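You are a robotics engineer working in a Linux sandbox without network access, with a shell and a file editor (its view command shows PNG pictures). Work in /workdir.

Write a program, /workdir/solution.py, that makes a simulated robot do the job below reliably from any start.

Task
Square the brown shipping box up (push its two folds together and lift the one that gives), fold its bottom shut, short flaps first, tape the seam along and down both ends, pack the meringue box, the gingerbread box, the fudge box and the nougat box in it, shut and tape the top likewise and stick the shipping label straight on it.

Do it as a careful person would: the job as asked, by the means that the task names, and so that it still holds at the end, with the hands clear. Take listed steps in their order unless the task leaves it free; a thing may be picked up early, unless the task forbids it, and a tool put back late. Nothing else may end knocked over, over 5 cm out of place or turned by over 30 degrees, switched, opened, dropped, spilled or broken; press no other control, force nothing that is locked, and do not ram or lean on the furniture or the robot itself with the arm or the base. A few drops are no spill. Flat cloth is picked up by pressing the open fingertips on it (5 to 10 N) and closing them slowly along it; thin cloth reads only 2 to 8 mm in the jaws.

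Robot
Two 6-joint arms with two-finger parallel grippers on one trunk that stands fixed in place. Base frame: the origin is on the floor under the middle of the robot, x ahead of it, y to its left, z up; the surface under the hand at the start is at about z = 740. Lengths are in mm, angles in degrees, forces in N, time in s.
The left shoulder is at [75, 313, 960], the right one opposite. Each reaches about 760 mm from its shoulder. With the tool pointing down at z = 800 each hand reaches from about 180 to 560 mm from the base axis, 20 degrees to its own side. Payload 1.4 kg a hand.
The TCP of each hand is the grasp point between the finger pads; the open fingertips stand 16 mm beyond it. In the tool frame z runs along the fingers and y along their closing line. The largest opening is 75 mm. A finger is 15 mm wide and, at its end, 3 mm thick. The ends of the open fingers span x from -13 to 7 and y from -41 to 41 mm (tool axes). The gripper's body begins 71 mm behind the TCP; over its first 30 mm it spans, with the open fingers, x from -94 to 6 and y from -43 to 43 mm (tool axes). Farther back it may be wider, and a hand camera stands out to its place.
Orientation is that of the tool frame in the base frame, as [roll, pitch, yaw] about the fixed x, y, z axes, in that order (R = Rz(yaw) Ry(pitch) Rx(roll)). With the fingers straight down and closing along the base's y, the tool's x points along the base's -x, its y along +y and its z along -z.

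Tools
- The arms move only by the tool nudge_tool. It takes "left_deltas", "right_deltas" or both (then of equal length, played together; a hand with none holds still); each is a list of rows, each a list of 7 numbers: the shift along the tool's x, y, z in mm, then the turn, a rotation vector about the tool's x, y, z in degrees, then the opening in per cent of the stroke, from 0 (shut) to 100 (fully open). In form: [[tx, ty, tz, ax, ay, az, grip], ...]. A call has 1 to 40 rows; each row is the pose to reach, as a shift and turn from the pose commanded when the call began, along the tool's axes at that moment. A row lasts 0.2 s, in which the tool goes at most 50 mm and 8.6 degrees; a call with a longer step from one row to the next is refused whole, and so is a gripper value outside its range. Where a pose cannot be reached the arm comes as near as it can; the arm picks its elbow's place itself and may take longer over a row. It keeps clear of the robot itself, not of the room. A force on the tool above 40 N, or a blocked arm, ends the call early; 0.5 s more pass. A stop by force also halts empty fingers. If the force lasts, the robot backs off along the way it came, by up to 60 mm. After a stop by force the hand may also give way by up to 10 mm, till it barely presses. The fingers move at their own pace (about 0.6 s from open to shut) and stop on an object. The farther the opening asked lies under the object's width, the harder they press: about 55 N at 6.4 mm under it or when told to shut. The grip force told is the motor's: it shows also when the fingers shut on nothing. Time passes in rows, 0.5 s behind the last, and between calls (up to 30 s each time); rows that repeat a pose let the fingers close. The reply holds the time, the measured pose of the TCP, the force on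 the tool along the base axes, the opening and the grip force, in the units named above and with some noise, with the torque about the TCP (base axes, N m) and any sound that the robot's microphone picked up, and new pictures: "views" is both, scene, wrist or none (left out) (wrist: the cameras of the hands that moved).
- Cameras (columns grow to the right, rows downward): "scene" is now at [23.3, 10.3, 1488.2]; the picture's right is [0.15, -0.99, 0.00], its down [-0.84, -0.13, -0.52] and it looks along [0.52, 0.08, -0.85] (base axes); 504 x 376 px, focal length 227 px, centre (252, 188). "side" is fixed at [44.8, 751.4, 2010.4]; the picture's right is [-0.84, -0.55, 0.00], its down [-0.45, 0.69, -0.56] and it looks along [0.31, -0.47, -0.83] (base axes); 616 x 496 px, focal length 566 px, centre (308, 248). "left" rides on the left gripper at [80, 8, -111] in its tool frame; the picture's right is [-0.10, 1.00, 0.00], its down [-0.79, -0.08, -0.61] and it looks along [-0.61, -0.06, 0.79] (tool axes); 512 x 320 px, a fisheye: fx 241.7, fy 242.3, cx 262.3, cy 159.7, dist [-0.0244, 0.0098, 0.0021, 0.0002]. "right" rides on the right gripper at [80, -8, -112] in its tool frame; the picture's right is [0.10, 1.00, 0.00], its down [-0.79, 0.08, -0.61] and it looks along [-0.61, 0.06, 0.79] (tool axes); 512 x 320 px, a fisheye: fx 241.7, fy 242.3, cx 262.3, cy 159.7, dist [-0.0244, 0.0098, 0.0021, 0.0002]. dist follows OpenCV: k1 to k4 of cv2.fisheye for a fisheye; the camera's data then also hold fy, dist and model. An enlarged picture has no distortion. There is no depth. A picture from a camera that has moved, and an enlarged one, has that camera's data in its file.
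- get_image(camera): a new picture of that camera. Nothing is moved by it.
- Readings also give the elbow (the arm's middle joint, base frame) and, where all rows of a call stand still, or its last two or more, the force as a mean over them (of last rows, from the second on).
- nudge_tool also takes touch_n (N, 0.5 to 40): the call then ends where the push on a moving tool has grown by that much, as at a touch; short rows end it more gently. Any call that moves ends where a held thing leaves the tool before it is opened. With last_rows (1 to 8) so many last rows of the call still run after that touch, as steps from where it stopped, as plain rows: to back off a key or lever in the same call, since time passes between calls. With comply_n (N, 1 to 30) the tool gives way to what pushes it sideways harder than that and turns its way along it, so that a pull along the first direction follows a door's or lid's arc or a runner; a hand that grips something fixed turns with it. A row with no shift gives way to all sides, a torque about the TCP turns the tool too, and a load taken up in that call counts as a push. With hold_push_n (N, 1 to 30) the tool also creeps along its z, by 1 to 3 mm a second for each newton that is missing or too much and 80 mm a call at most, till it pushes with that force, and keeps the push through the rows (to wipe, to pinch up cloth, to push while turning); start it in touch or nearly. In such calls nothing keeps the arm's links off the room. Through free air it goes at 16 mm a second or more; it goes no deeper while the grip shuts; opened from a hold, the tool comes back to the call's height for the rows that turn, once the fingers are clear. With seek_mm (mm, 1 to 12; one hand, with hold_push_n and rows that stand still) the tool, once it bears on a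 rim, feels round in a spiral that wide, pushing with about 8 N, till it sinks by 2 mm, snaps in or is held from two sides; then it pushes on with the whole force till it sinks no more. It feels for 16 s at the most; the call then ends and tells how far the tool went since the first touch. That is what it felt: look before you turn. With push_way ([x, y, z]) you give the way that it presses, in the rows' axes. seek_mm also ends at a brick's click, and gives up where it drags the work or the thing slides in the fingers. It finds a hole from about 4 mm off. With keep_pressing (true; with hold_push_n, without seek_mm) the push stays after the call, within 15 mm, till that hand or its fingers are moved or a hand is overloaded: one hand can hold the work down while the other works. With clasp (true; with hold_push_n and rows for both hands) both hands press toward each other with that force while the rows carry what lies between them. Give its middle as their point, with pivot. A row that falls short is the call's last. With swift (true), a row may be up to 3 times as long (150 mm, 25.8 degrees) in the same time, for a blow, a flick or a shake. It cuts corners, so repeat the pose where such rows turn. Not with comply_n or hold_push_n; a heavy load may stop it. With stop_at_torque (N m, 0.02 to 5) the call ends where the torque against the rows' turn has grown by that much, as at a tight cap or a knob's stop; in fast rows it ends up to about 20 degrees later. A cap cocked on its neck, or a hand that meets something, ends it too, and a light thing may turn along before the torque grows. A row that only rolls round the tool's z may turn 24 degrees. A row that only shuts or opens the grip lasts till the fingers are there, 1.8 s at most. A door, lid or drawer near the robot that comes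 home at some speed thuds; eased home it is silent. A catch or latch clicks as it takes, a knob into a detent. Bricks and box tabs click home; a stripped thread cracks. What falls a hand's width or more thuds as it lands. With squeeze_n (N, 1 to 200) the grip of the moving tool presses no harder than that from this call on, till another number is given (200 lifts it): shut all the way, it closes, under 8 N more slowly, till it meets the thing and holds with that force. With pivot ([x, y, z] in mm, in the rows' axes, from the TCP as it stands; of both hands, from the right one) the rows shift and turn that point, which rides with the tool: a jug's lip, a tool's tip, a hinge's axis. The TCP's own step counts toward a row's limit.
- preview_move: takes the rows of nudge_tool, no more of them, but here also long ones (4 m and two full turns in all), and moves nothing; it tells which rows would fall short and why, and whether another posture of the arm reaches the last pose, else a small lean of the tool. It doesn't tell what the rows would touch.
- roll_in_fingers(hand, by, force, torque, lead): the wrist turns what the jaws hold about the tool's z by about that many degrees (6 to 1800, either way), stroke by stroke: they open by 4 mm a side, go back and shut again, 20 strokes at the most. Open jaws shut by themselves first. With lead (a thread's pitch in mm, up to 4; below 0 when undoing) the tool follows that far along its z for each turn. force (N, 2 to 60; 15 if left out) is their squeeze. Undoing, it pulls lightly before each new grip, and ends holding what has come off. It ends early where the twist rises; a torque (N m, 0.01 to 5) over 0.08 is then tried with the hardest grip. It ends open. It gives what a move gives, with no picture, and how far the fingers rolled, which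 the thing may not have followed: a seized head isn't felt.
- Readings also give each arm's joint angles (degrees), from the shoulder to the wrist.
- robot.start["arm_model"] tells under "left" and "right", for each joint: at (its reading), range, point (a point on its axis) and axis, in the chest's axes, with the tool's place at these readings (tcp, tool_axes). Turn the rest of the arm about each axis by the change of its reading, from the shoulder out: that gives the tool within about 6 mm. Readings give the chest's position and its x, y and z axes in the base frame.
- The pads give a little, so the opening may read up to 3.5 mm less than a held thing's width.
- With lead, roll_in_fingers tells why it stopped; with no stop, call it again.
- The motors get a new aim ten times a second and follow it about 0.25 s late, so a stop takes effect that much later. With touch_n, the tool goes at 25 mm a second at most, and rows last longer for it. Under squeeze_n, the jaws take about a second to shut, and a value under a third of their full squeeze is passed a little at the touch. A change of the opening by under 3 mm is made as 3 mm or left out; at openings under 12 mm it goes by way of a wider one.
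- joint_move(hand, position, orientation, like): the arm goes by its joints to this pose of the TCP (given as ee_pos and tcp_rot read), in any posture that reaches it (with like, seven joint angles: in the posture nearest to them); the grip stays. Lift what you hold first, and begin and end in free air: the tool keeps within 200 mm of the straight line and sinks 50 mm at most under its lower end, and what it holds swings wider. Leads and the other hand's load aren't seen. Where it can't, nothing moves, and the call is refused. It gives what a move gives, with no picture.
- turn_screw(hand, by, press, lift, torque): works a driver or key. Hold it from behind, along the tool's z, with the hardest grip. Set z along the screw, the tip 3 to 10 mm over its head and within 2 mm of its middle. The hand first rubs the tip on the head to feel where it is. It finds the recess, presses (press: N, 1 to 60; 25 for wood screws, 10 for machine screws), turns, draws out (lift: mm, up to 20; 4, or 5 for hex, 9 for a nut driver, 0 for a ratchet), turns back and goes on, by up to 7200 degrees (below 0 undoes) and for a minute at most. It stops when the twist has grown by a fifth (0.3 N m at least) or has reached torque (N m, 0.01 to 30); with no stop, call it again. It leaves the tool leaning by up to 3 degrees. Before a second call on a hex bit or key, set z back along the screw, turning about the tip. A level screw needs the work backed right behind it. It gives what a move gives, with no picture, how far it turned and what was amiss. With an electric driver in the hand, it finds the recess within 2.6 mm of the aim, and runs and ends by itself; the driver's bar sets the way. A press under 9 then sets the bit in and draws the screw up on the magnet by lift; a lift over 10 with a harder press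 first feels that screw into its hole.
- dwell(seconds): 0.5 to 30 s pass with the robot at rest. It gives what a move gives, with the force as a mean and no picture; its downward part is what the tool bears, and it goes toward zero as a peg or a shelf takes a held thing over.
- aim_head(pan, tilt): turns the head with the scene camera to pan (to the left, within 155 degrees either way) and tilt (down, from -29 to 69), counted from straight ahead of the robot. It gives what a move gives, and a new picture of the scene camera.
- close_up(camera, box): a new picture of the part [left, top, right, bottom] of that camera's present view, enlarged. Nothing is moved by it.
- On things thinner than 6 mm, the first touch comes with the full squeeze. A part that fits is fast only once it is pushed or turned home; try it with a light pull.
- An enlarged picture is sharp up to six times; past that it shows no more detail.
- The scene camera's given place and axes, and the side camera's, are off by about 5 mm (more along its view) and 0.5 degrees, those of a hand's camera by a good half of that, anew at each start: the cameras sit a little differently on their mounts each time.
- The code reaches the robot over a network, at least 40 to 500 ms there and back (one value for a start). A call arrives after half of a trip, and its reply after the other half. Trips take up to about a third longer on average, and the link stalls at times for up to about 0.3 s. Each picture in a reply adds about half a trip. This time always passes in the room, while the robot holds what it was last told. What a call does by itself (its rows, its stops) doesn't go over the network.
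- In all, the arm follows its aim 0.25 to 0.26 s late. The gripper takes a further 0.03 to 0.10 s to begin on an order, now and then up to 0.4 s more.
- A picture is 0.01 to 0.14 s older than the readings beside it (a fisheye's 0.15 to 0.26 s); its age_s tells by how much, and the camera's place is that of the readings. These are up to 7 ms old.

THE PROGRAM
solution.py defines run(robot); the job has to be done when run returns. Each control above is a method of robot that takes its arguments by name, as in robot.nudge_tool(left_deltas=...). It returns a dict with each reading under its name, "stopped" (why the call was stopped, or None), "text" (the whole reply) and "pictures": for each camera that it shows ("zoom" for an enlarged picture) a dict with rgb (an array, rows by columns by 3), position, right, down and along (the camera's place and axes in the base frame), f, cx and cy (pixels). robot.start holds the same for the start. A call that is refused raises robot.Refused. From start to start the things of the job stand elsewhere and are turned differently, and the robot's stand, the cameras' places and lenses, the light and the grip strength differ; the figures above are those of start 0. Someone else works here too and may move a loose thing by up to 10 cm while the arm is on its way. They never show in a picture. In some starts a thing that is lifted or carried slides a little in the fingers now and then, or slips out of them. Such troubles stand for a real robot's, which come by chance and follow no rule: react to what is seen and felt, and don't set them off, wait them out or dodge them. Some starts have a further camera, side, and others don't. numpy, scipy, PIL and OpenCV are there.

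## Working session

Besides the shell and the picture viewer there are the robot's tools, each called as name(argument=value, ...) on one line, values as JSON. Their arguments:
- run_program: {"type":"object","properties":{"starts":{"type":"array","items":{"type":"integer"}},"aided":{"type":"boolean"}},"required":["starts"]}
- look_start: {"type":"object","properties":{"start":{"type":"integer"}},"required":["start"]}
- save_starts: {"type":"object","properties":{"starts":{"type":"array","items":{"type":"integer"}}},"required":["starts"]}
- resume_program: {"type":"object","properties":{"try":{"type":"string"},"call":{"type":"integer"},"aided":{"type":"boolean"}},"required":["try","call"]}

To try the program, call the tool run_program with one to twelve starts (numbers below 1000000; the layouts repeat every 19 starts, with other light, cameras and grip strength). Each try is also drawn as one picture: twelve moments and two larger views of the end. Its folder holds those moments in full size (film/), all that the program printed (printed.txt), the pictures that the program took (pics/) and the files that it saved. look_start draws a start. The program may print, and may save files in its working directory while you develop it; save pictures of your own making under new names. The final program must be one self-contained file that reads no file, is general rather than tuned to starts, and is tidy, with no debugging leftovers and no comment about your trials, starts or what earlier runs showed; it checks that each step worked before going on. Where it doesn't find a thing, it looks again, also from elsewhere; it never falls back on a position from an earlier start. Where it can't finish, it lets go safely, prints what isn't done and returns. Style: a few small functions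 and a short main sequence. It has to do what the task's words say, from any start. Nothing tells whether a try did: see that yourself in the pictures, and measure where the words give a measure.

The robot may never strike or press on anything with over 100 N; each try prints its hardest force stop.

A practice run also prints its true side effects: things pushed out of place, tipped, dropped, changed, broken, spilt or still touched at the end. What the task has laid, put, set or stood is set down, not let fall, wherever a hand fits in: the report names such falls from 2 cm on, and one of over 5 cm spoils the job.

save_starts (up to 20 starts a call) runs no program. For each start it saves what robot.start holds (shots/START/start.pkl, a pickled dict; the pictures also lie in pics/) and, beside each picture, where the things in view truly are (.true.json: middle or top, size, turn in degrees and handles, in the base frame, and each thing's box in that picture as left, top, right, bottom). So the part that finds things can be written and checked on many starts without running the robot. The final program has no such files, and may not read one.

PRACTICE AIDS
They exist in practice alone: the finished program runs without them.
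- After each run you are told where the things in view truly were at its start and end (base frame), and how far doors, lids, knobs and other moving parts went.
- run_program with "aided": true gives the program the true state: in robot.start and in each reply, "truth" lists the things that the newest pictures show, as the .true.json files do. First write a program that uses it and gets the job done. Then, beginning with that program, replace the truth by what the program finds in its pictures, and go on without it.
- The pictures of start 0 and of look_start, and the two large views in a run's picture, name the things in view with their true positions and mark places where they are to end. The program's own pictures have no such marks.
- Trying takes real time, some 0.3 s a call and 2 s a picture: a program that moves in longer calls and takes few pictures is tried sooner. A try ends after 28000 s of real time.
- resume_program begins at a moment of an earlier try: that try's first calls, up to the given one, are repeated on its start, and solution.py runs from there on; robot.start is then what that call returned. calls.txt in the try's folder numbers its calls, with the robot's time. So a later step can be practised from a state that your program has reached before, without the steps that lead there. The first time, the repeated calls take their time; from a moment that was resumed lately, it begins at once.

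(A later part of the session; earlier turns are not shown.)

```bash
cd /workdir; cat src/h_gun.py src/i_tape.py
```

```text
# ---------------------------------------------------------------- the tape gun

GUN_BALLS = [(-48, 0, 0, 22), (-10, 0, 0, 22), (30, 0, 0, 22), (*ROLL, 60), (185, -10, 0, 36), (*ROLLER, 28)]
WIELD = hand((45, 0, -10), 0, 88, 180)                # the right hand's grasp for taping
VISE = turn(X, 180) @ hand((0, 0, -10), 0, 90, 180)   # the left hand's, from the other side
SWAP = aim((330, 0, 1130), -Y, X)                     # where the grasp is changed


def bear_gun(rig, side, grasp):
    check(17 < rig.opening(side) < 26, "the gun isn't in the fingers")
    rig.arms[side].hold(GUN, grasp, GUN_BALLS, 5.3, (100, 8, 0), ROLLER)


def see_gun(rig, side):
    """Look how far the gun has slipped along the pads, between which it also rocks; returns its pose."""
    arm, shape = rig.arms[side], SHAPES[GUN]
    rig.rest()
    guess = rig.pose(side) @ inv(arm.grasp)
    edges = Edges(rig.look(*middle(guess, shape)))
    gun, fit = locate(edges, shape.lines, guess, (12, 3, 10, 0, 12, 2), shape.solids, rig.blocks())
    if fit < 0.45:
        gun, fit = locate(edges, shape.lines, guess, (25, 4, 14, 0, 45, 3), shape.solids, rig.blocks())
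    log("see gun", side, (inv(guess) @ gun)[:3, 3], rotvec(inv(guess) @ gun), round(fit, 2))
    check(fit > 0.3, "the gun can't be made out in the hand")
    slip = inv(guess) @ gun
    bear_gun(rig, side, inv(frame(slip[:3, 3] * (1, 0, 1)) @ turn(Y, rotvec(slip)[1])) @ arm.grasp)
    return gun


def hand_over(rig, giver, grasp):
    """Let the other hand take the gun in the air."""
    taker = OTHER[giver]
    rig.travel({giver: SWAP @ rig.arms[giver].grasp})
    rig.settle(giver)
    T = see_gun(rig, giver) @ grasp
    rig.grip({taker: 75})
    rig.travel({taker: T @ shift(z=-65)})
    rig.settle(taker)
    rig.move({taker: T}, 50)
    rig.settle(taker)
    rig.grip({taker: 0})
    bear_gun(rig, taker, grasp)
    rig.arms[giver].hold()
    rig.take_up()
    rig.grip({giver: 60})
    rig.move({giver: rig.goal(giver) @ shift(z=-65)}, 80)


def lift_gun(rig):
    """Pick the gun up in a grasp in which the right hand reaches its place on the table."""
    gun = find(rig, GUN)
    grasp = rig.lifting = easiest([hand((38, 0, -10), 0, pitch) for pitch in (72, 80, 62, 54)], lambda grasp: rig.trouble(
        "right", [shift(z=z) @ gun @ grasp for z in (0, 110)], rig.around(GUN), 46))
    rig.grip({"right": 46})
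    rig.travel({"right": shift(z=110) @ gun @ grasp})
    T = rig.remember(GUN, confirm(rig, GUN, "right"), SHAPES[GUN]) @ grasp
    rig.move({"right": shift(z=45) @ T})
    rig.settle("right")
    rig.move({"right": T}, 50)
    rig.settle("right")
    rig.grip({"right": 0})
    bear_gun(rig, "right", grasp)
    rig.ease({"right": [shift(z=20) @ T, shift(-15, 0, 120) @ T]})


def hold_gun(rig, grasp):
    """Get the gun into the right hand in this grasp, with the left hand for a vise."""
    left, right = (rig.arms[side] for side in HANDS)
    if GUN not in (left.thing, right.thing):
        lift_gun(rig)
    for _ in range(3):
        if right.thing == GUN:
            rig.travel({"right": SWAP @ right.grasp})
            see_gun(rig, "right")
            far, angle = apart(right.grasp, grasp)
            if far < 14 and angle < 9:
                return rig.park("left")
            hand_over(rig, "right", shift(min(right.grasp[0, 3] - 46, 0)) @ VISE)
        hand_over(rig, "left", grasp)
    raise Miss("the gun doesn't sit right in the hand")


def put_gun(rig):
    """Lay the gun back in its place."""
    home, arm = rig.places[GUN], rig.arms["right"]
    hold_gun(rig, rig.lifting)
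    T = home @ arm.grasp
    rig.travel({"right": shift(z=110) @ T})
    rig.move({"right": shift(z=22) @ T}, 100)
    rig.settle("right")
    rig.move({"right": T}, 25)
    arm.hold()
    rig.take_up()
    rig.grip({"right": 46})
    rig.move({"right": shift(z=90) @ T}, 100)
    rig.park()
    far, angle = apart(find(rig, GUN), home)
    rig.remember(GUN, home, SHAPES[GUN])
    check(far < 25 and angle < 15, "the gun doesn't lie in its place")

# ---------------------------------------------------------------- taping

# A seam frame lies on the middle of the seam: x toward the end nearer the robot, z up.
END, RIM = LONG + CARD, 12.0     # where the end walls are, and the roller's radius


def hold_shut(rig, seat, upper, lower):
    """Press both long flaps down with the left hand's two fingers; returns the seat, which shifts under that."""
    holder = seat @ hand((0, 78, LID), -90, 62)
    aside = frame(FLAP / 2 * (sin(upper[0]) - sin(upper[2])) * seat[:3, 0])
    rig.grip({"left": 75})
    rig.travel({"left": aside @ shift(z=85) @ holder})
    confirm(rig, BOX)
    rig.move({"left": aside @ shift(z=10 + FLAP * cos(min(upper))) @ holder}, 40)
    rig.settle("left")
    rig.move({"left": aside @ shift(z=FLAP / 2 * cos(min(upper))) @ holder}, 40, {"left": -4 * Z})
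    rig.move({"left": shift(z=15 * cos(min(upper))) @ holder}, 40, {"left": -12 * Z})
    rig.arms["left"].grip = 64
    rig.move({"left": holder}, 40, {"left": -20 * Z})
    rig.rest()
    height = rig.pose("left")[2, 3] - holder[2, 3]
    dev(rig, "shut! %.1f" % height)
    check(abs(height) < 12, "the long flaps don't go down")
    rig.move({"left": rig.pose("left")}, 30, {"left": -20 * Z - 4.5 * seat[:3, 1]})
    return find_box(rig, lower, SHUT)[0]


def hold_down(rig, seat):
    """Press on the taped top with the left hand's tips, so that the box stays while its end is taped."""
    presser = seat @ hand((58, 15, LID + 2), -160, 62, -60)
    rig.grip({"left": 0})
    rig.travel({"left": shift(z=8) @ presser @ shift(z=-28)})
    rig.settle("left")
    rig.move({"left": presser}, 40)
    rig.bear({"left": presser}, {"left": -12 * Z})


def let_go(rig, away):
    rig.ease({"left": [rig.goal("left"), shift(z=30) @ rig.goal("left") @ shift(z=-away)]})
    rig.park("left")


def run_tape(rig, seat, upper, lower, force):
    """Roll the tape up the far end, along the seam and down the near end, and cut it there."""
    seam, arm, wall = seat @ shift(z=LID) @ turn(Z, 90), rig.arms["right"], END + RIM

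    def pose(s, z, slope):
        """The hand, with the roller at (s, z) and the handle rising at this slope behind it."""
        return seam @ aim((s, 0, z), Y, (-cos(slope), 0, -sin(slope))) @ frame(-ROLLER) @ arm.grasp

    def roller():
        return at(inv(seam) @ rig.pose("right"), arm.point)

    def note(*a):
        log(np.array(a, float), roller(), "trim", seam[:3, :3].T @ arm.trim, rig.sounds.count("rip"), rig.sounds.count("snap"), "L", at(inv(seam), rig.pose("left")[:3, 3]), *((seam[:3, :3].T @ rig.last[h + "_force"]).round() for h in HANDS))

    def bring(s, z, slope, ahead=0, down=0, within=2):
        rig.reach({"right": pose(s, z, slope)}, {"right": seam[:3, :3] @ (ahead, 0, -down)}, within=within)
        note(s, z, slope, ahead, down)

    def hover(s, z, slope):
        rig.ease({"right": pose(s, z, slope)}, 40)
        rig.settle("right")
        note(s, z, slope)

    def roll(s, z, slope, ahead=0, down=0):
        press = seam[:3, :3] @ (ahead, 0, -down)
        rig.move({"right": pose(s, z, slope)}, 30, {"right": press + arm.trim})
        note(s, z, slope, ahead, down)
        check(arm.catch_up(press, 6) < 35 and unit(press) @ seam[:3, :3] @ (roller() - (s, 0, z)) < 25,
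              "the roller has left its track")

    def land(s):
        """Set the roller on the top, as near to its edge as it stays."""
        for s in (s, s + 10):
            hover(s, RIM + 9, 97)
            bring(s, RIM, 97, 0, 2, within=3)
            bring(s, RIM, 97, 0, 6, within=3)
            if roller()[2] > 0:
                return bring(s, RIM, 97, 0, force, within=3)
            hover(far - 8, 24, 97)
        raise Miss("the roller finds no footing on the top")

    def lean_on(s, z, slope, way):
        """Press the roller on an end wall, harder and harder; returns where it feels the wall."""
        felt = []
        for ahead in (2, 4, 6, force - 2):
            bring(s, z, slope, way * ahead, within=4)
            felt.append(roller()[0] - 1.3 * way * ahead)
            if abs(felt[-1] - s) > 22:
                dev(rig, "slides!")
                rig.ease({"right": pose(s - 25 * way, z, slope)})
                raise Miss("the box slides away from the roller")
        return felt[-1]

    rig.travel({"right": pose(-wall - 35, 10, 97)})
    seat = hold_shut(rig, seat, upper, lower)
    rig.sounds = ""
    for aside in (0, 9, -9):
        seam = seat @ shift(aside, 0, LID) @ turn(Z, 90)
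        hover(-wall - 22, -68, 97)
        far = lean_on(-wall, -68, 97, 1)
        for z in (-57, -46, -35, -24, -13):
            roll(far, z, 97, force - 2)
        dev(rig, "wall1!")
        if "rip" in rig.sounds:
            break
        hover(-wall - 22, -20, 97)
    check("rip" in rig.sounds, "the tape doesn't take")
    bring(far, -8, 97, 5, within=4)
    bring(far - 1, -6, 97, 0.01, within=4)
    rig.press("left", -14 * Z)
    hover(far - 2, RIM + 9, 97)
    land(far + 31)
    for s in range(-87, 107, 12):
        roll(s, RIM, np.interp(s, (-99, -20, 50, 100), (97, 72, 55, 47)), 0, force)
        if s == -39:
            dev(rig, "mid!")
            let_go(rig, 40)
        if s == 93:
            hold_down(rig, seat)
    bring(106, RIM + 1, 47, 0, 0.01, within=4)
    rig.press("left", -20 * Z + 4.5 * seat[:3, 1])
    hover(wall + 14, RIM + 4, 47)
    hover(wall + 12, -15, 47)
    near = lean_on(wall, -15, 47, -1)
    for z in (-27, -40, -53, -66):
        roll(near, z, 47, 2 - force)
    dev(rig, "down!")
    for slope in (53, 59):
        bring(near, -66, slope, -6, within=4)
    rig.ease({"right": [pose(wall + 30, -66, 60), pose(wall + 30, 40, 60)]}, 40)
    let_go(rig, 0)


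def tape_gaps(rig, seat):
    """How many centimetres of the seam and of the near end show no tape."""
    picture, seam = rig.look(at(seat, 30 * Z), 150), seat @ shift(z=LID) @ turn(Z, 90)
    line = [(s, 0) for s in range(-100, 105, 10)] + [(END, z) for z in (-12, -22, -32)]
    tint = tints(picture, at(seam, [[(s, y, z) for y in (-12, -8, 8, 12, -44, -36, 36, 44)] for s, z in line]))
    orange = tint[..., 0] - tint[..., 1]
    contrast = orange[:, :4].mean(1) - orange[:, 4:].mean(1)
    log("tape", (100 * contrast).round())
    return np.sum(contrast < 0.07)


def tape(rig, lower):
    """Tape the upper end; where that leaves gaps, once more and harder."""
    seat, upper = bring_box(rig, TAPING, lower, CREASED, SHUT)
    for force in (11, 14):
        hold_gun(rig, WIELD)
        run_tape(rig, seat, upper, lower, force)
        rig.park()
        seat, upper = find_box(rig, lower, SHUT, CREASED)
        if upper == SHUT and tape_gaps(rig, seat) < 2:
            return
    raise Miss("the tape has gaps")
```

```bash
cd /workdir; cat src/j_pack.py src/k_label.py; cat mk.sh exp/dev.py l.sh m.sh d.sh
```

```text
# ---------------------------------------------------------------- packing

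# Each hand packs two things side by side in the half of the box that is farther from it.
BERTHS = (("left", 38), ("left", -38), ("right", 38), ("right", -38))
FLOOR = 2 * CARD - LID                                # the height of the box's floor in its seat


def take_sweet(rig, name, side):
    """Pick a sweet box up by its long sides, with the hand slanting along it."""
    (length, width, height), _ = SWEETS[name]

    def grasp(pitch, lean=0, end=0):
        return turn(Z, end) @ hand((length / 2 - 34, 0, max(height - 19, 12 + abs(lean) / 5)), 0, pitch, lean=lean)

    def trouble(way):
        poses = [shift(z=z) @ rig.places[name] @ grasp(*way) for z in (0, 30, 60, 90)]
        return rig.trouble(side, poses, rig.around(name), width + 24) + abs(way[1]) / 3

    way = easiest([(pitch, lean, end) for pitch in (57, 63, 51, 70, 45, 78, 39, 86)
                   for lean in (0, 10, -10, 20, -20) for end in (0, 180)], trouble)
    rig.grip({side: width + 24})
    rig.travel({side: shift(z=90) @ rig.places[name] @ grasp(*way)})
    T = confirm(rig, name, side) @ grasp(*way)
    rig.move({side: shift(z=32) @ T}, 100)
    rig.settle(side)
    rig.move({side: T}, 50)
    rig.settle(side)
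    rig.grip({side: 0}, squeeze=22)
    rig.rest()
    dev(rig, "grip %.1f" % rig.opening(side))
    check(abs(rig.opening(side) - width) < 6, f"the fingers missed the {name}")
    rig.arms[side].hold(name, grasp(way[0]), [(x, 0, height / 2, 30) for x in (-28, 0, 28)])
    del rig.rooms[name]
    rig.taken = T
    rig.move({side: shift(z=90) @ T}, 100)


def put_back(rig, name, side):
    """Set a held sweet box down where it was taken, to take it anew."""
    rig.travel({side: shift(z=90) @ rig.taken})
    rig.move({side: shift(z=25) @ rig.taken}, 100)
    rig.settle(side)
    rig.move({side: rig.taken}, 25)
    rig.grip({side: rig.opening(side) + 24})
    rig.arms[side].hold()
    rig.move({side: shift(z=90) @ rig.taken}, 100)
    rig.park()


def stow(rig, name, seat, side, row):
    """Set a held sweet box down in its berth; the slanting hand only just fits in."""
    (length, width, _), _ = SWEETS[name]
    base, arm = seat @ turn(Z, -90 * WAYS[side]), rig.arms[side]
    pitch = np.clip(-np.degrees(np.arcsin(arm.grasp[2, 2])), 53, 63)
    ends = at(hand((0, 0, 0), 0, pitch) @ inv(arm.grasp), [(-length / 2, 0, 0), (length / 2, 0, 0)])

    def pose(height, back=0, slant=0):
        tip = (68 - 1.1 * (pitch - 57) - back, row, height + 3 - ends[:, 2].min())
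        T = base @ hand(tip, 0, pitch, lean=8 * np.sign(row))
        return turn(np.cross(T[:3, 3] - arm.pivots[0], Z) * (1, 1, 0) / 450, slant, T[:3, 3]) @ T

    slant = easiest((0, 5, 10, 15, 20), lambda slant: arm.strain(pose(BRIM + 20, 20, slant)))
    way = [pose(BRIM + 20, 20, slant), pose(BRIM - 45, 4, slant / 3), pose(BRIM - 110), pose(FLOOR + 12)]
    rig.travel({side: way[0]})
    confirm(rig, BOX)
    for T in way:
        rig.move({side: T}, 60)
        rig.settle(side)
        dev(rig, "in")
    rig.move({side: pose(FLOOR - 2)}, 25)
    rig.rest()
    high = rig.pose(side)[2, 3] - pose(FLOOR)[2, 3]
    dev(rig, "down! %.1f" % high)
    landed = abs(rig.opening(side) - width) < 6 and high < 15
    if landed:
        rig.grip({side: width + 9})
        arm.hold()
    rig.move({side: way[2::-1]}, 80)
    check(landed, f"the {name} didn't get down to the box's floor")


def pack(rig, name):
    for side in HANDS:
        if rig.arms[side].thing == name:
            put_back(rig, name, side)
    seat, _ = bring_box(rig, FOLDING, SHUT, OPEN)
    y = find(rig, name)[1, 3]
    berth = max(rig.berths, key=lambda berth: WAYS[berth[0]] * y)
    take_sweet(rig, name, berth[0])
    stow(rig, name, seat, *berth)
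    rig.berths.remove(berth)
    rig.park()

# ---------------------------------------------------------------- the label

LABELLED = shift(SHORT / 2, 0, LID) @ turn(Z, -90)    # the label's place in the box's seat


def take_label(rig):
    """Pinch the label's free end at a slant, in a grasp that also suits its spot, and peel it off the feeder."""
    def way(grasp):
        places = (-40, 35), (-35, -8), (0, -8), (0, 0), (3, 25), (10, 55), (-20, 100)
        return [label @ shift(x, 0, z) @ grasp for x, z in places]

    if rig.arms["left"].thing == LABEL:
        return
    label, spot = find(rig, LABEL), rig.places[BOX] @ LABELLED
    grasps = [hand((-41, 0, 12.5), 0, 30, roll) @ turn(Y, veer) for veer in (0, -15, 15, -30, 30) for roll in (-90, 90)]
    grasp = easiest(grasps, lambda grasp: rig.trouble("left", way(grasp) + [spot @ grasp], rig.around(LABEL, BOX), 42))
    above, before, under, on, *peeling = way(grasp)
    rig.grip({"left": 42})
    rig.travel({"left": above})
    rig.move({"left": before}, 80)
    confirm(rig, LABEL)
    rig.settle("left")
    rig.move({"left": under}, 30)
    rig.settle("left")
    rig.grip({"left": 14})
    rig.move({"left": on}, 30)
    rig.settle("left")
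    rig.grip({"left": 0})
    dev(rig, "pinch! %.1f" % rig.opening("left"), label[:3, 3], 110)
    rig.arms["left"].hold(LABEL, grasp, [(x, 0, 0, 38) for x in (-19, 19)])
    rig.move({"left": peeling}, 30)
    rig.park()
    if label_shows(rig, label, 12)[1] > 0.78:
        rig.arms["left"].hold()
        raise Miss("the label stayed on the feeder")


def label_shows(rig, guess, spread):
    """Where a label lies near a guess, and how well its edges show."""
    T, fit = locate(Edges(rig.look(guess[:3, 3], 110)), SHAPES[LABEL].lines, guess, (spread, spread, 0, 0, 0, 20))
    log("label", (inv(guess) @ T)[:3, 3], round(apart(T, guess)[1], 1), round(fit, 2))
    return T, fit


def lay_label(rig, label):
    """Lay the held label down, far end first; the fingers stay on its near end."""
    grasp = rig.arms["left"].grasp
    rig.travel({"left": label @ shift(22, 0, 100) @ grasp})
    confirm(rig, BOX)
    for x, z in ((22, 62), (19, 50), (10, 30), (3, 12), (0, 2)):
        rig.move({"left": label @ shift(x, 0, z) @ grasp}, 30)
        rig.settle("left")
    rig.arms["left"].hold()
    dev(rig, "laid!", None, 130)


def press_label(rig, label):
    """Press the label on with the right hand's tips; the left hand lets go of it on the way."""
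    def dab(x):
        T = label @ hand((x, 0, 0), *way)
        rig.move({"right": shift(z=14) @ T}, 80)
        rig.settle("right")
        rig.move({"right": T}, 30)
        rig.reach({"right": T}, {"right": -10 * Z})
        dev(rig, "dab", None, 110)

    def lift(height):
        rig.ease({"right": [rig.goal("right"), shift(z=height) @ rig.goal("right")]})

    def trouble(way):
        T = label @ hand((5, 0, 0), *way)
        return right.strain(T) + max(25 - spacing(right.balls(right.solve(T)[0]), left.balls(left.goal)), 0)

    left, right = (rig.arms[side] for side in HANDS)
    way = easiest([(toward, pitch, roll) for roll in (0, 40, -40) for pitch in (60, 54) for toward in (60, 90, 120, 150)], trouble)
    rig.grip({"right": 0})
    rig.travel({"right": label @ hand((38, 0, 60), *way)})
    dab(38)
    lift(16)
    dab(5)
    if rig.busy(["left"]):
        rig.grip({"left": 13})
        rig.move({"left": [label @ shift(x, 0, z) @ inv(label) @ rig.goal("left") for x, z in ((-35, 2), (-50, 68))]}, 30)
        rig.park("left")
    lift(16)
    dab(-38)
    lift(40)
    rig.park()


def stick_label(rig):
    """Stick the label that the left hand holds on the left half of the top, along the seam."""
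    spot = find_box(rig, SHUT, SHUT)[0] @ LABELLED
    if rig.arms["left"].thing == LABEL:
        lay_label(rig, spot)
    press_label(rig, spot)
    spot = find_box(rig, SHUT, SHUT)[0] @ LABELLED
    label, fit = label_shows(rig, spot, 25)
    check(fit > 0.6 and apart(label, spot)[1] < 8, "the label doesn't lie straight on the box")
#!/bin/bash
# [MIN=minutes] mk.sh ['python lines'] : dev build
cd /workdir; cat src/[a-y]_*.py exp/dev.py > solution.py; echo "DEADLINE=$(( $(date +%s) + 60*${MIN:-600} ))" >> solution.py; echo "$1" >> solution.py; python3 -m py_compile solution.py

# ---- dev helpers
import pickle,os,time as _time
np.set_printoptions(precision=1,suppress=True,linewidth=200)
LOG=open('log.txt','w');ALL=set();CUR=[''];NOPIC=[False]
def log(*a): print(*a,file=LOG,flush=True)
def things(r): return {t['name'].replace('brown shipping box','').strip():t for t in r.get('truth',[])}
class Counted:
    def __init__(s,robot,n=0): s._r,s.n,s.start,s.Refused=robot,n,robot.start,robot.Refused
    def __getattr__(s,k):
        f=getattr(s._r,k)
        def g(**a):
            s.n+=1;r=f(**a)
            for l in r['text'].splitlines():
                if 'heard' in l and 'rip' not in l: log('  #%d'%s.n,l)
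            return r
        return g
def dev(g,tag,P=None,rad=240):
    if NOPIC[0] or not('!' in tag or CUR[0] in ALL): return
    if BOX not in g.places: return
    if P is None: P=g.places[BOX][:3,3]*(1,1,0)+(0,0,850)
    if isinstance(P,str): r={};im=g.look(g.pose(P)[:3,3],45 if rad==240 else rad,P)['rgb'][:,:,::-1].copy()
    else:
        p=g.side or g.camera;P=np.array(P,float);size=np.array(p['rgb'].shape[1::-1])
        half=np.minimum(size/size[1]*rad*scale(p,P),size/2).astype(int);m=np.clip(project(p,P),half,size-half).astype(int)
        r=g.robot.close_up(camera='side' if g.side else 'scene',box=np.r_[m-half,m+half].tolist());im=r['pictures']['zoom']['rgb'][:,:,::-1].copy()
    os.makedirs('s',exist_ok=True)
    cv2.putText(im,'%d %s'%(g.robot.n,tag),(4,22),0,.7,(0,255,255),2);cv2.imwrite('s/%04d.png'%g.robot.n,im)
    t=things(r)
    if g.arms['right'].thing==GUN:
        log('   gun',(g.pose('right')@inv(g.arms['right'].grasp))[:3,3],at(g.pose('right'),g.arms['right'].point),'box',g.places[BOX][:3,3],[{a:b for a,b in v.items() if a in('centre','top','handles','yaw','tilt')} for k,v in t.items() if 'gun' in k])
    if CUR[0]=='turn_over': log('   box',[(k,{a:b for a,b in v.items() if a in('centre','top','yaw','tilt')}) for k,v in t.items() if k in('','inside')],'mid',(g.pose('left')+g.pose('right'))[:3,3]/2)
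    log('#%d'%g.robot.n,tag,'|',' '.join(f"{''.join(w[0] for w in k.split())}={v['now']:.0f}" for k,v in sorted(t.items()) if 'now' in v and abs(v['now'])>1.6),'| in',t.get('inside',{}).get('top'),t.get('inside',{}).get('yaw'),'| tips',g.pose('left')[:3,3],g.pose('right')[:3,3],'| F',np.round(g.last['left_force']).astype(int),np.round(g.last['right_force']).astype(int))
def save(g,name):
    os.makedirs('ck',exist_ok=True)
    pickle.dump(({n:(dict((k,tuple(s)) for k,s in v.items()) if n=='shapes' else v) for n,v in vars(g).items() if n not in('robot','arms')},{h:vars(a) for h,a in g.arms.items()},g.robot.n),open(f'ck/{name}.pkl','wb'))
def load(robot,path):
    G,A,n=pickle.load(open(path,'rb'))
    g=Rig.__new__(Rig);vars(g).update(G);g.robot=Counted(robot,n);g.arms={};g.shapes={k:Shape(*s) for k,s in g.shapes.items()}
    for h in A: g.arms[h]=Arm.__new__(Arm);vars(g.arms[h]).update(A[h])
    return g
UN=[0]
def unreach(*a):
    UN[0]+=1
    if UN[0]<4 or UN[0]%20==0: log('UNREACH',UN[0],*a)
_attempt,_Rig,_steps=attempt,Rig.__init__,list(STEPS)
def attempt(g,step,*a):
    i=next((i for i,s in enumerate(_steps) if s[1:]==(step,*a) and i>getattr(g,'done',-1)),None);CUR[0]=step.__name__;UN[0]=0
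    if i is not None: save(g,'%02d'%i)
    log('==',i,step.__name__,'call',g.robot.n,'t=%.0f'%g.last['time'],_time.strftime('%H:%M'),'cpu %.0f'%_time.process_time())
    if i is not None and _time.time()>DEADLINE: log('DEADLINE');raise SystemExit
    r=_attempt(g,step,*a)
    if r: log('GAVE UP')
    if i is not None: g.done=i
    if i==len(_steps)-1 and not r: log('ALL DONE t=%.0f'%g.last['time'],_time.strftime('%H:%M'))
    return r
NO=int(os.getcwd().split('start')[-1].split('_')[0]) if 'start' in os.getcwd() else -1
_calibrate=calibrate
def calibrate(g,side):
    f='/workdir/cache/%d_%s.npy'%(NO,side)
    if os.path.exists(f): g.arms[side].error=np.load(f);return
    _calibrate(g,side);np.save(f,g.arms[side].error)
for _i in (1,2): _steps[_i]=(_steps[_i][0],calibrate,_steps[_i][2])
_withdraw=Rig.withdraw
def withdraw(g): dev(g,'miss!');_withdraw(g)
Rig.withdraw=withdraw
_run=run
def run(robot):
    global STEPS
    if RESUME and robot.start['time']>1:
        R=RESUME[NO] if isinstance(RESUME,dict) else RESUME
        g=load(robot,'/workdir/runs/%s/ck/%02d.pkl'%R);STEPS=_steps[R[1]:LAST+1];Rig.__init__=lambda s,r:vars(s).update(vars(g))
    else:
        STEPS=_steps[:LAST+1];robot=Counted(robot)
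        if NO in EXP: STEPS=_steps[:EXP[NO][0]]+[('exp',*EXP[NO][1:])]
        def init(s,r): _Rig(s,r);s.side=r.start['pictures'].get('side')
        Rig.__init__=init
    _run(robot)
RESUME,LAST,EXP=None,99,{}
def tries(n):
    global TRIES
    TRIES=n
#!/bin/bash
# l.sh RUN [grep-pattern] : condensed log
cd /workdir; for d in runs/$1*; do echo "### $d"; grep -E "${2:-^==|MISS|STOP|UNREACH|heard|DONE|route}" $d/log.txt | cut -c1-${W:-200}; tail -n 6 $d/printed.txt | cut -c1-200; done
#!/bin/bash
# m.sh RUN from to [cols height]: montage of dev shots between two call numbers
cd /workdir; d=$(ls -d runs/$1* | head -1); python3 tools/mont.py view/a.png ${4:-5} ${5:-300} $(for f in $d/s/*.png; do n=$((10#$(basename $f .png))); [ $n -ge $2 -a $n -le $3 ] && echo $f; done)
#!/bin/bash
cd /workdir; python3 tools/dry.py 'range(0,19,2)' "$1" > /tmp/d0.txt 2>&1 &  python3 tools/dry.py 'range(1,19,2)' "$1" > /tmp/d1.txt 2>&1; wait; cat /tmp/d0.txt /tmp/d1.txt | sort -n | cut -c1-900
```

```bash
cd /workdir; for s in 15 19 18 25 29 3; do echo "### $s"; grep -n -E "MISS|STOP|UNREACH|anchor refused|presser off" runs/111_start$s/log.txt | cut -c1-420; done
```

```text
### 15
90:STOP None ["right hand out of reach, approached as far as the arm can: row 1 (row 1: the arm can't take that pose from this posture; short by 0.0 mm and 3.0 degrees)"] [(array([ 21.9,  -1.5, 126. , -31.9,  40.8,  88.7]), array([ 0.2, -0.8,  1. , -1.9, -0.9, -1.6]), [0.3, -0.6, 0.2])]
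91:MISS tape an arm can't get there
141:UNREACH 1  0 [ 22.5  52.5  32.   88.2  63.4 -13.2]
142:MISS tape something is in the way of the left hand
193:UNREACH 1  0 [ 23.4  52.2  32.5  87.5  63.5 -12.2]
212:UNREACH 2  0 [ 24.   54.4  29.4  88.1  63.6 -11.6]
240:MISS turn_over the box can't be made out
249:MISS turn_over the box can't be made out
258:MISS turn_over the box can't be made out
267:MISS turn_over the box can't be made out
### 19
70:MISS fold_short the short flaps don't stay in
117:MISS tape the box can't be made out
131:MISS tape the box can't be made out
135:STOP None ["left hand out of reach, approached as far as the arm can: row 1 (row 1: the arm can't take that pose from this posture; short by 0.0 mm and 4.0 degrees)"] [(array([ 48.2,  17.9,  94.6,  40.6, 104.5,  24.4]), array([ 0.1,  2.5,  0.9,  0.6, -1.3, -0.9]), [-0.3, -0.3, 2.7])]
136:MISS withdraw an arm can't get there
149:MISS tape the box can't be made out
163:MISS tape the box can't be made out
### 18
123:STOP None ['right hand out of reach, approached as far as the arm can: row 2 (row 2: the arm would meet the other arm; short by 5.0 mm and 1.0 degrees)'] [(array([ 23.8,   4.5, 110.9, -25.3,  50.2, -13.5]), array([ 7.1, -3.3,  7.3, 14.1, -8.5, 10.4]), [19.3, -4.3, 4.8])]
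124:MISS tape an arm can't get there
242:MISS pack something is in the way of the left hand
### 25
198:STOP stopped in row 2 (left hand): the force on the tool passed its limit at 43 N (the readings are from after the stop); the commanded pose is now the measured one [] [(array([ 38.2,   8.4, 145.4,  10.4,  87.4, -13.2]), array([  0.3,   7.5,   3.7, -11.2,   1. ,   0.5]), [-1.0, 2.7, 9.1])]
199:MISS pack stopped in row 2 (left hand): the force on the tool passed its limit at 43 N (the readings are from after the stop); the commanded pose is now the measured one
210:MISS pack something is in the way of the left hand
213:UNREACH 1  2 [ 44.8  49.6  23.   72.   84.8 -23. ]
222:MISS pack something is in the way of the left hand
225:UNREACH 1  2 [ 45.   49.6  22.   71.9  84.6 -22.6]
345:STOP stopped in row 4 (right hand): the arm was blocked; the commanded pose is now the measured one [] [(array([ 67. , -12.8, 157.1, -55. ,  90.5, -49.5]), array([ 1.9, -3.1, -2.4, -9. ,  1.3, -4.4]), [0.2, 0.2, 0.1])]
346:MISS tape stopped in row 4 (right hand): the arm was blocked; the commanded pose is now the measured one
409:UNREACH 1  0 [ 73.3  14.2 162.5 -87.5  96.9 -49.3]
410:UNREACH 2  0 [ 73.3  15.1 162.6 -88.5  96.9 -49.3]
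411:UNREACH 3  0 [ 73.3  16.  162.6 -89.4  96.9 -49.3]
424:MISS put_gun something is in the way of the left hand
428:UNREACH 1  0 [  2.7 -22.2 151.4 -89.8   6.2 -41.2]
429:UNREACH 2  0 [  2.3 -20.3 151.2 -96.5   6.  -36.3]
430:UNREACH 3  0 [   1.9  -18.2  150.9 -103.5    5.9  -31.2]
431:MISS withdraw an arm can't get there
434:MISS withdraw an arm can't get there
437:STOP None ['left hand out of reach, approached as far as the arm can: row 1 (row 1: joint 4 at its end (1 is at the shoulder); short by 34.0 mm and 6.0 degrees)'] [(array([  8.8, -25.8, 146.8, -83.7,  16.2, -44.5]), array([ 0.2,  0.7, -0.9,  2.5, -1. , -2.3]), [-3.1, -2.6, -1.6])]
438:MISS withdraw an arm can't get there
441:MISS withdraw an arm can't get there
### 29
51:MISS square_up the folds don't give
162:MISS tape the roller has left its track
273:MISS pack the fingers missed the meringue box
292:MISS pack the fingers missed the gingerbread box
### 3
51:MISS square_up the folds stay flat
72:MISS square_up the box slides from under the left hand
133:presser off
153:STOP stopped in row 1 (right hand): the arm was blocked; the commanded pose is now the measured one [] [(array([ 31.7, -16. , 138.6, -31.1,  31.6, -90. ]), array([-0.4,  0.7,  0.1, -1.1, -0.3, -0.3]), [0.5, 0.6, -0.4]), (array([ 27.3, -13.3, 134.9, -36.5,  31.5, -94.5]), array([ 0.3, -2.6, -2.8, -5.7, -1.1, -4. ]), [-0.6, -0.9, 0.5])]
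154:anchor refused
155:anchor refused
156:MISS tape stopped in row 1 (right hand): the arm was blocked; the commanded pose is now the measured one
160:STOP stopped in row 1 (right hand): the arm was blocked; the commanded pose is now the measured one [] [(array([ 27.2, -13.3, 134.7, -36. ,  31.9, -93.9]), array([ 0.1, -1.6, -1.9, -6.7,  0. , -3.2]), [-1.0, -1.1, 0.1])]
161:anchor refused
162:MISS withdraw stopped in row 1 (right hand): the arm was blocked; the commanded pose is now the measured one
165:STOP stopped in row 1 (right hand): the arm was blocked; the commanded pose is now the measured one [] [(array([ 27.1, -13.3, 134.8, -35.6,  31.9, -93.2]), array([-0.1, -1.7, -1.8, -6.7, -0. , -3.3]), [-0.6, -0.2, 0.4])]
166:anchor refused
167:MISS withdraw stopped in row 1 (right hand): the arm was blocked; the commanded pose is now the measured one
170:STOP stopped in row 1 (right hand): the arm was blocked; the commanded pose is now the measured one [] [(array([ 27.2, -13.2, 134.8, -35.2,  31.9, -92.4]), array([ 0.1, -1.6, -1.8, -6.7, -0. , -3.1]), [-0.5, 0.2, 0.6])]
171:anchor refused
172:MISS withdraw stopped in row 1 (right hand): the arm was blocked; the commanded pose is now the measured one
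175:STOP stopped in row 1 (right hand): the arm was blocked; the commanded pose is now the measured one [] [(array([ 27.1, -13.2, 134.8, -34.8,  31.9, -91.8]), array([ 0. , -1.6, -1.8, -6.7, -0.1, -3.2]), [-0.4, -0.3, -0.6])]
176:anchor refused
177:MISS withdraw stopped in row 1 (right hand): the arm was blocked; the commanded pose is now the measured one
182:STOP stopped in row 1 (right hand): the arm was blocked; the commanded pose is now the measured one [] [(array([ 27.1, -13.2, 134.8, -34.4,  31.9, -91.1]), array([ 0.1, -1.6, -1.8, -6.6,  0. , -3.2]), [-1.0, 0.1, 0.2])]
183:anchor refused
184:MISS tape stopped in row 1 (right hand): the arm was blocked; the commanded pose is now the measured one
188:STOP stopped in row 1 (right hand): the arm was blocked; the commanded pose is now the measured one [] [(array([ 27. , -13.2, 134.8, -34.1,  31.8, -90.4]), array([-0.1, -1.6, -1.8, -6.6, -0.1, -3.1]), [0.4, -0.4, -0.1])]
189:anchor refused
190:MISS withdraw stopped in row 1 (right hand): the arm was blocked; the commanded pose is now the measured one
193:STOP stopped in row 1 (right hand): the arm was blocked; the commanded pose is now the measured one [] [(array([ 27.1, -13.2, 134.8, -33.8,  31.8, -89.8]), array([ 0.1, -1.6, -1.8, -6.6, -0.1, -3.3]), [-0.9, 0.9, -0.1])]
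194:anchor refused
195:MISS withdraw stopped in row 1 (right hand): the arm was blocked; the commanded pose is now the measured one
198:STOP stopped in row 1 (right hand): the arm was blocked; the commanded pose is now the measured one [] [(array([ 27. , -13.2, 134.8, -33.5,  31.8, -89. ]), array([-0.1, -1.6, -1.8, -6.6, -0.1, -3.1]), [-1.3, -0.8, -0.9])]
199:anchor refused
200:MISS withdraw stopped in row 1 (right hand): the arm was blocked; the commanded pose is now the measured one
203:STOP stopped in row 1 (right hand): the arm was blocked; the commanded pose is now the measured one [] [(array([ 27.1, -13.2, 134.8, -33.2,  31.8, -88.4]), array([ 0.1, -1.6, -1.8, -6.5, -0.1, -3.1]), [-0.6, 1.0, 0.0])]
204:anchor refused
205:MISS withdraw stopped in row 1 (right hand): the arm was blocked; the commanded pose is now the measured one
210:STOP stopped in row 1 (right hand): the arm was blocked; the commanded pose is now the measured one [] [(array([ 27. , -13.2, 134.8, -33. ,  31.8, -87.8]), array([ 0. , -1.6, -1.8, -6.6, -0. , -3.2]), [-0.8, -0.2, 0.9])]
211:anchor refused
212:MISS tape stopped in row 1 (right hand): the arm was blocked; the commanded pose is now the measured one
216:STOP stopped in row 1 (right hand): the arm was blocked; the commanded pose is now the measured one [] [(array([ 27. , -13.2, 134.8, -32.7,  31.7, -87.1]), array([ 0. , -1.6, -1.9, -6.6, -0.2, -3.2]), [0.1, 0.9, -0.2])]
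217:anchor refused
218:MISS withdraw stopped in row 1 (right hand): the arm was blocked; the commanded pose is now the measured one
221:STOP stopped in row 1 (right hand): the arm was blocked; the commanded pose is now the measured one [] [(array([ 27. , -13.2, 134.9, -32.4,  31.7, -86.4]), array([-0.1, -1.6, -1.8, -6.4, -0.2, -3.1]), [-0.7, -0.2, 1.5])]
222:anchor refused
223:MISS withdraw stopped in row 1 (right hand): the arm was blocked; the commanded pose is now the measured one
226:STOP stopped in row 1 (right hand): the arm was blocked; the commanded pose is now the measured one [] [(array([ 27.1, -13.2, 134.9, -32.2,  31.7, -85.8]), array([ 0. , -1.6, -1.8, -6.5, -0.2, -3.2]), [-0.8, -0.1, 1.2])]
227:anchor refused
228:MISS withdraw stopped in row 1 (right hand): the arm was blocked; the commanded pose is now the measured one
231:STOP stopped in row 1 (right hand): the arm was blocked; the commanded pose is now the measured one [] [(array([ 27.1, -13.2, 134.9, -31.9,  31.7, -85.1]), array([ 0. , -1.6, -1.8, -6.4, -0.2, -3.2]), [-0.9, -0.9, -0.2])]
232:anchor refused
233:MISS withdraw stopped in row 1 (right hand): the arm was blocked; the commanded pose is now the measured one
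238:STOP stopped in row 1 (right hand): the arm was blocked; the commanded pose is now the measured one [] [(array([ 27.1, -13.2, 134.9, -31.7,  31.7, -84.4]), array([-0.1, -1.6, -1.8, -6.4, -0.1, -3.1]), [-0.4, -0.2, 0.7])]
239:MISS tape stopped in row 1 (right hand): the arm was blocked; the commanded pose is now the measured one
243:STOP stopped in row 1 (right hand): the arm was blocked; the commanded pose is now the measured one [] [(array([ 27.1, -13.2, 134.9, -31.3,  31.6, -83.3]), array([-0.1, -1.6, -1.8, -6.3, -0.2, -3. ]), [-0.6, -1.6, 1.1])]
244:MISS withdraw stopped in row 1 (right hand): the arm was blocked; the commanded pose is now the measured one
```

```bash
cd /workdir; sed -n 84,92p runs/111_start15/log.txt | cut -c1-260; echo ...; sed -n 128,143p runs/111_start15/log.txt | cut -c1-260; echo; echo "### 18"; sed -n 108,126p runs/111_start18/log.txt | cut -c1-260; sed -n 228,243p runs/111_start18/log.txt | cut -c1-260; echo "### 25"; sed -n 190,232p runs/111_start25/log.txt | cut -c1-220; head -c 600 runs/111_start25/calls.txt
```

```text
easiest 0 -5 0.0
found tape gun [ 345.7 -256.1  769. ] -1.9 0.65
easiest 0  0.0
confirm tape gun [-5.1 -8.2] 0.75 [-5.2 -7.9] 0.75
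see gun right [ 6.3  3.6 -3.3] [ 0.  -0.4 -2.4] 0.79
see gun right [ 2.7 -0.5 -0.4] [-0.  -0.2 -1.8] 0.77
STOP None ["right hand out of reach, approached as far as the arm can: row 1 (row 1: the arm can't take that pose from this posture; short by 0.0 mm and 3.0 degrees)"] [(array([ 21.9,  -1.5, 126. , -31.9,  40.8,  88.7]), array([ 0.2, -0.8,  1. , -1.9, -0.9, -1
MISS tape an arm can't get there
== None withdraw call 303 t=634 21:56 cpu 52
...
   gun [ 456.   -17.8 1162.2] [466.8 -25.7 931.1] box [434.9  -5.9 871. ] [{'centre': [487.0, -43.0, 1083.0], 'yaw': -33.0, 'tilt': 89, 'handles': [[456.0, -23.0, 1171.0]]}]
#399 mid! | bbf=90 bw=91 fbf=90 ftf=-7 lbf=90 lw=89 rbf=90 | in [439.0, -14.0, 915.0] -30.0 | tips [352.4  15.8 922.7] [ 468.1  -13.3 1122.9] | F [ 2 -1 18] [6 1 5]
[-27.   12.   74.2   0.   11. ] [-24.3   1.9   8.1] trim [ 0.7 -1.7 -0. ] 8 0 L [ 396.3 -337.1   80. ] [-4. -6.  3.] [-5. -3.  6.]
[-15.   12.   70.8   0.   11. ] [-12.6   0.9   7.7] trim [ 0.4 -2.2 -0. ] 9 0 L [ 396.3 -337.1   80. ] [-3. -4.  3.] [-5. -4.  5.]
[-3.  12.  67.9  0.  11. ] [-0.4  1.4  7.6] trim [ 0.3 -2.5 -0. ] 9 0 L [ 396. -337.   80.] [-3. -4.  3.] [-4. -5.  5.]
[ 9. 12. 65.  0. 11.] [11.6  1.2  7.4] trim [-0.  -2.9 -0. ] 10 0 L [ 396. -337.   80.] [-4. -5.  4.] [-5. -4.  6.]
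[21. 12. 62.  0. 11.] [22.8  0.4  7.4] trim [-0.3 -3.4 -0. ] 11 0 L [ 396.1 -336.6   79.5] [-3. -5.  3.] [-3. -3.  6.]
[33.  12.  59.1  0.  11. ] [35.2  0.7  6.9] trim [-0.4 -3.6 -0. ] 11 0 L [ 396.6 -336.8   79.5] [-4. -5.  3.] [-3. -4.  5.]
[45.  12.  56.2  0.  11. ] [47.5  0.5  7.3] trim [-0.7 -3.9 -0. ] 12 0 L [ 396.6 -336.8   79.5] [-3. -5.  2.] [-2. -6.  5.]
[57.  12.  53.9  0.  11. ] [58.1 -0.4  8. ] trim [-1.  -4.2 -0. ] 13 0 L [ 396.6 -336.8   79.5] [-3. -5.  3.] [-2. -6.  5.]
[69. 12. 52.  0. 11.] [73.2  0.2  7.5] trim [-1.1 -4.2 -0. ] 13 0 L [ 396.7 -336.3   79.5] [-2. -4.  3.] [-4. -3.  4.]
[81. 12. 50.  0. 11.] [80.6  0.   6.4] trim [-1.6 -4.6 -0. ] 14 0 L [ 396.7 -336.3   79.5] [-3. -5.  2.] [-3. -0.  4.]
[93.  12.  48.1  0.  11. ] [92.  -1.5  7.1] trim [-1.5 -4.6  0. ] 14 0 L [ 396.7 -336.3   79.5] [-3. -4.  2.] [-4. -1.  5.]
UNREACH 1  0 [ 22.5  52.5  32.   88.2  63.4 -13.2]
MISS tape something is in the way of the left hand
== None withdraw call 417 t=824 22:00 cpu 57

### 18
[-125.6  -24.    97.     9.     0. ] [-113.3   -0.9  -27.9] trim [0.  3.4 4.9] 2 0 L [84.9 24.   2.7] [ 2.  2. 22.] [ -7.  -0. -11.]
[-125.6  -13.    97.     9.     0. ] [-113.4   -0.7  -16.6] trim [0.  3.4 4.9] 2 0 L [84.9 24.   2.7] [ 2.  1. 21.] [ -7.   0. -10.]
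   gun [ 618.6  -74.  1126.5] [550.6 -46.2 906.9] box [447.   -0.1 871. ] [{'centre': [623.0, -78.0, 1028.0], 'yaw': 163.0, 'tilt': 89, 'handles': [[621.0, -75.0, 1123.0]]}]
#406 wall1! | bbf=58 bw=91 fbf=78 ftf=-2 lbf=89 lw=89 rbf=89 | in [444.0, 7.0, 916.0] -24.0 | tips [359.7  13.1 926.2] [ 614.9  -60.6 1076.3] | F [-2 -1 21] [  6  -3 -10]
[-125.6   -8.    97.     5.     0. ] [-116.2    0.2   -8.5] trim [0.  3.4 4.9] 2 0 L [84.9 24.   2.7] [ 2.  1. 21.] [ -2.   1. -10.]
[-126.6   -6.    97.     0.     0. ] [-123.2    1.4   -1.3] trim [-0.   0.7  2.6] 2 0 L [85.  23.9  2.3] [ 2.  1. 21.] [ 1.  0. -6.]
[-127.6   21.    97. ] [-128.5    0.2   19.4] trim [0. 0. 0.] 2 0 L [85.9 24.3  3.4] [-3.  3. 16.] [-10.  -7.  -3.]
[-94.6  21.   97. ] [-104.3   -0.8   24.7] trim [0. 0. 0.] 2 0 L [88.  24.   3.6] [-1.  2. 18.] [ 2.  5. -9.]
[-94.6  12.   97.    0.    2. ] [-101.3   -1.3   18.2] trim [ 1.7 -0.1  0. ] 2 0 L [89.3 23.6  2.7] [-1.  1. 17.] [-7. -1.  0.]
[-94.6  12.   97.    0.    6. ] [-100.5   -1.1   16.1] trim [3.  0.5 0. ] 2 0 L [88.9 23.7  2.9] [-1.  0. 15.] [-5.  2.  2.]
[-94.6  12.   97.    0.   11. ] [-97.9   0.   11.2] trim [4.  0.2 0. ] 2 0 L [88.7 24.   2.6] [-1.  1. 16.] [-5.  2.  7.]
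[-87.   12.   93.2   0.   11. ] [-97.8   0.1  11.9] trim [4.  0.2 0. ] 2 0 L [89.  23.8  3.1] [-0.  1. 17.] [-15.  -3.   6.]
[-75.   12.   89.4   0.   11. ] [-94.9   0.1  10.6] trim [4.6 0.1 0. ] 2 0 L [89.  23.8  3.1] [-0.  1. 16.] [-16.  -4.   5.]
[-63.   12.   85.6   0.   11. ] [-87.1  -0.8   9.9] trim [ 5.7 -0.   0. ] 2 0 L [89.  23.8  3.1] [ 0.  1. 16.] [-17.  -4.   4.]
[-51.   12.   81.8   0.   11. ] [-84.3   5.7   9. ] trim [6.  0.1 0. ] 2 0 L [91.2 24.7  2.5] [ 0.  2. 18.] [-19.  -4.   5.]
STOP None ['right hand out of reach, approached as far as the arm can: row 2 (row 2: the arm would meet the other arm; short by 5.0 mm and 1.0 degrees)'] [(array([ 23.8,   4.5, 110.9, -25.3,  50.2, -13.5]), array([ 7.1, -3.3,  7.3, 14.1, -8.5, 10.4]), [19.3, -
MISS tape an arm can't get there
== None withdraw call 440 t=891 22:00 cpu 59
   gun [ 511.8  -36.4 1165.6] [534.1 -48.5 935.5] box [447.   -0.1 871. ] [{'centre': [549.0, -56.0, 1080.0], 'yaw': -31.0, 'tilt': 90, 'handles': [[512.0, -34.0, 1164.0]]}]
easiest 0 [57, 0, 0] 0.0
confirm meringue box [0.4 4.5] 0.81 [0.5 4.3] 0.81
easiest 0 0 0.0
confirm shipping box [ 0.3 -0.8] 0.52 [ 0.4 -0.7] 0.52
#748 down! 1.5 | bbf=90 bw=91 fbf=90 lbf=90 lw=89 rbf=90 | in [412.0, -6.0, 748.0] 105.0 | tips [464.6 -66.3 775.5] [ 258.3 -476.3  998.3] | F [0 0 4] [ 2 -1  1]
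== 11 pack call 751 t=1447 22:13 cpu 82
search (0, 0, 0, 0) [416.3  -9.5 792.5] 15.8 0.49 0.81 (0, 0, 0, 0):1.49
flaps (0, 0, 0, 0) [416.4  -9.9 792.5] 16.0 0.51
easiest 0 -5 0.0
found gingerbread box [333.7 442.9 740. ] -92.3 0.62
easiest 1 [57, 0, 180] 0.1
confirm gingerbread box [-5.4 -1. ] 0.83 [-5.6 -1.1] 0.83
easiest 0 0 0.0
confirm shipping box [ 0.4 -0.3] 0.56 [ 0.4 -0.3] 0.56
MISS pack something is in the way of the left hand
== None withdraw call 773 t=1486 22:14 cpu 86
### 25
easiest 8 -45 7.1
#635 moved! | bw=91 fbf=90 lw=89 rbf=90 rw=89 | in [410.0, -44.0, 748.0] 105.0 | tips [322.1 -44.1 894.1] [ 260.5 -483.2 1001.9] | F [ 2 -4  6] [ 0  0 -2]
search (0, 0, 0, 0) [407.8 -49.4 792.5] 15.1 0.49 0.83 (0, 0, 0, 0):1.49
flaps (0, 0, 0, 0) [407.7 -49.4 792.5] 15.2 0.49
easiest 8 -45 7.1
found meringue box [254.6 163.4 740. ] -59.3 0.71
easiest 50 [78, 0, 0] 5.9
confirm meringue box [-6.  -0.2] 0.85 [-6.  -0.1] 0.85
STOP stopped in row 2 (left hand): the force on the tool passed its limit at 43 N (the readings are from after the stop); the commanded pose is now the measured one [] [(array([ 38.2,   8.4, 145.4,  10.4,  87.4, -13.2]),
MISS pack stopped in row 2 (left hand): the force on the tool passed its limit at 43 N (the readings are from after the stop); the commanded pose is now the measured one
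== None withdraw call 651 t=1244 22:09 cpu 81
#652 miss! | bbf=90 bw=91 fbf=90 rbf=90 rw=89 | in [410.0, -44.0, 748.0] 105.0 | tips [259.3 153.7 780.8] [ 261.1 -483.7 1002.8] | F [0 0 3] [0 0 0]
search (0, 0, 0, 0) [407.8 -49.3 792.5] 15.1 0.49 0.83 (0, 0, 0, 0):1.49
flaps (0, 0, 0, 0) [407.9 -49.3 792.5] 15.1 0.49
easiest 8 -45 7.1
found meringue box [244.8 133.8 740. ] -59.6 0.68
easiest 54 [78, -10, 0] 8.7
confirm meringue box [-5.8 -0.5] 0.86 [-5.7 -0.4] 0.87
easiest 0 0 0.0
confirm shipping box [0.2 0.3] 0.47 [0.2 0.4] 0.47
MISS pack something is in the way of the left hand
== None withdraw call 678 t=1294 22:10 cpu 86
#679 miss! | bbf=90 bw=91 lbf=90 lw=89 rw=89 | in [410.0, -44.0, 748.0] 105.0 | tips [460.4 -82.4 994.8] [ 261.3 -483.9 1003.6] | F [ 9 -8  3] [0 1 0]
UNREACH 1  2 [ 44.8  49.6  23.   72.   84.8 -23. ]
search (0, 0, 0, 0) [407.7 -49.  792.5] 14.8 0.49 0.84 (0, 0, 0, 0):1.49
flaps (0, 0, 0, 0) [407.7 -48.8 792.5] 14.8 0.49
easiest 8 -45 7.1
found meringue box [245.7 136.6 740. ] 121.4 0.69
easiest 55 [78, -10, 180] 8.8
confirm meringue box [6.9 0.3] 0.87 [6.9 0.2] 0.87
easiest 0 0 0.0
confirm shipping box [ 0.4 -0.6] 0.46 [ 0.3 -0.5] 0.46
MISS pack something is in the way of the left hand
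== None withdraw call 710 t=1359 22:12 cpu 90
#711 miss! | bbf=90 bw=91 lbf=90 lw=89 rw=89 | in [410.0, -44.0, 748.0] 105.0 | tips [459.2 -84.7 996.1] [ 261.3 -483.9 1003.6] | F [ 4 -3 -1] [0 1 0]
UNREACH 1  2 [ 45.   49.6  22.   71.9  84.6 -22.6]
search (0, 0, 0, 0) [407.9 -49.3 792.5] 15.1 0.49 0.83 (0, 0, 0, 0):1.49
flaps (0, 0, 0, 0) [407.9 -49.4 792.5] 15.1 0.49
easiest 8 -45 7.1
found meringue box [243.6 141.7 740. ] 121.5 0.7
easiest 55 [78, -10, 180] 9.1
confirm meringue box [ 5.4 -0. ] 0.85 [5.4 0. ] 0.85
easiest 0 0 0.0
1 0.8 s joint_move
2 1.6 s joint_move
3 3.8 s nudge_tool
4 5.2 s aim_head
5 5.4 s close_up
6 6.0 s close_up
7 6.6 s close_up
8 7.1 s close_up
9 7.7 s close_up
10 7.8 s close_up
11 8.0 s close_up
12 17.4 s nudge_tool
13 21.0 s nudge_tool
14 22.2 s dwell
15 22.3 s close_up
16 27.6 s nudge_tool
17 28.8 s dwell
18 28.9 s close_up
19 33.5 s nudge_tool
20 34.7 s dwell
21 34.8 s close_up
22 37.5 s nudge_tool
23 38.7 s dwell
24 38.9 s close_up
25 41.1 s nudge_tool
26 42.4 s dwell
27 42.5 s close_up
28 47.6 s nudge_tool
29 48.9 s dwell
30 49.0 s close_up
31 50.8 s nudge_tool
32 52.0 s dwell
33 52.1 s c
```

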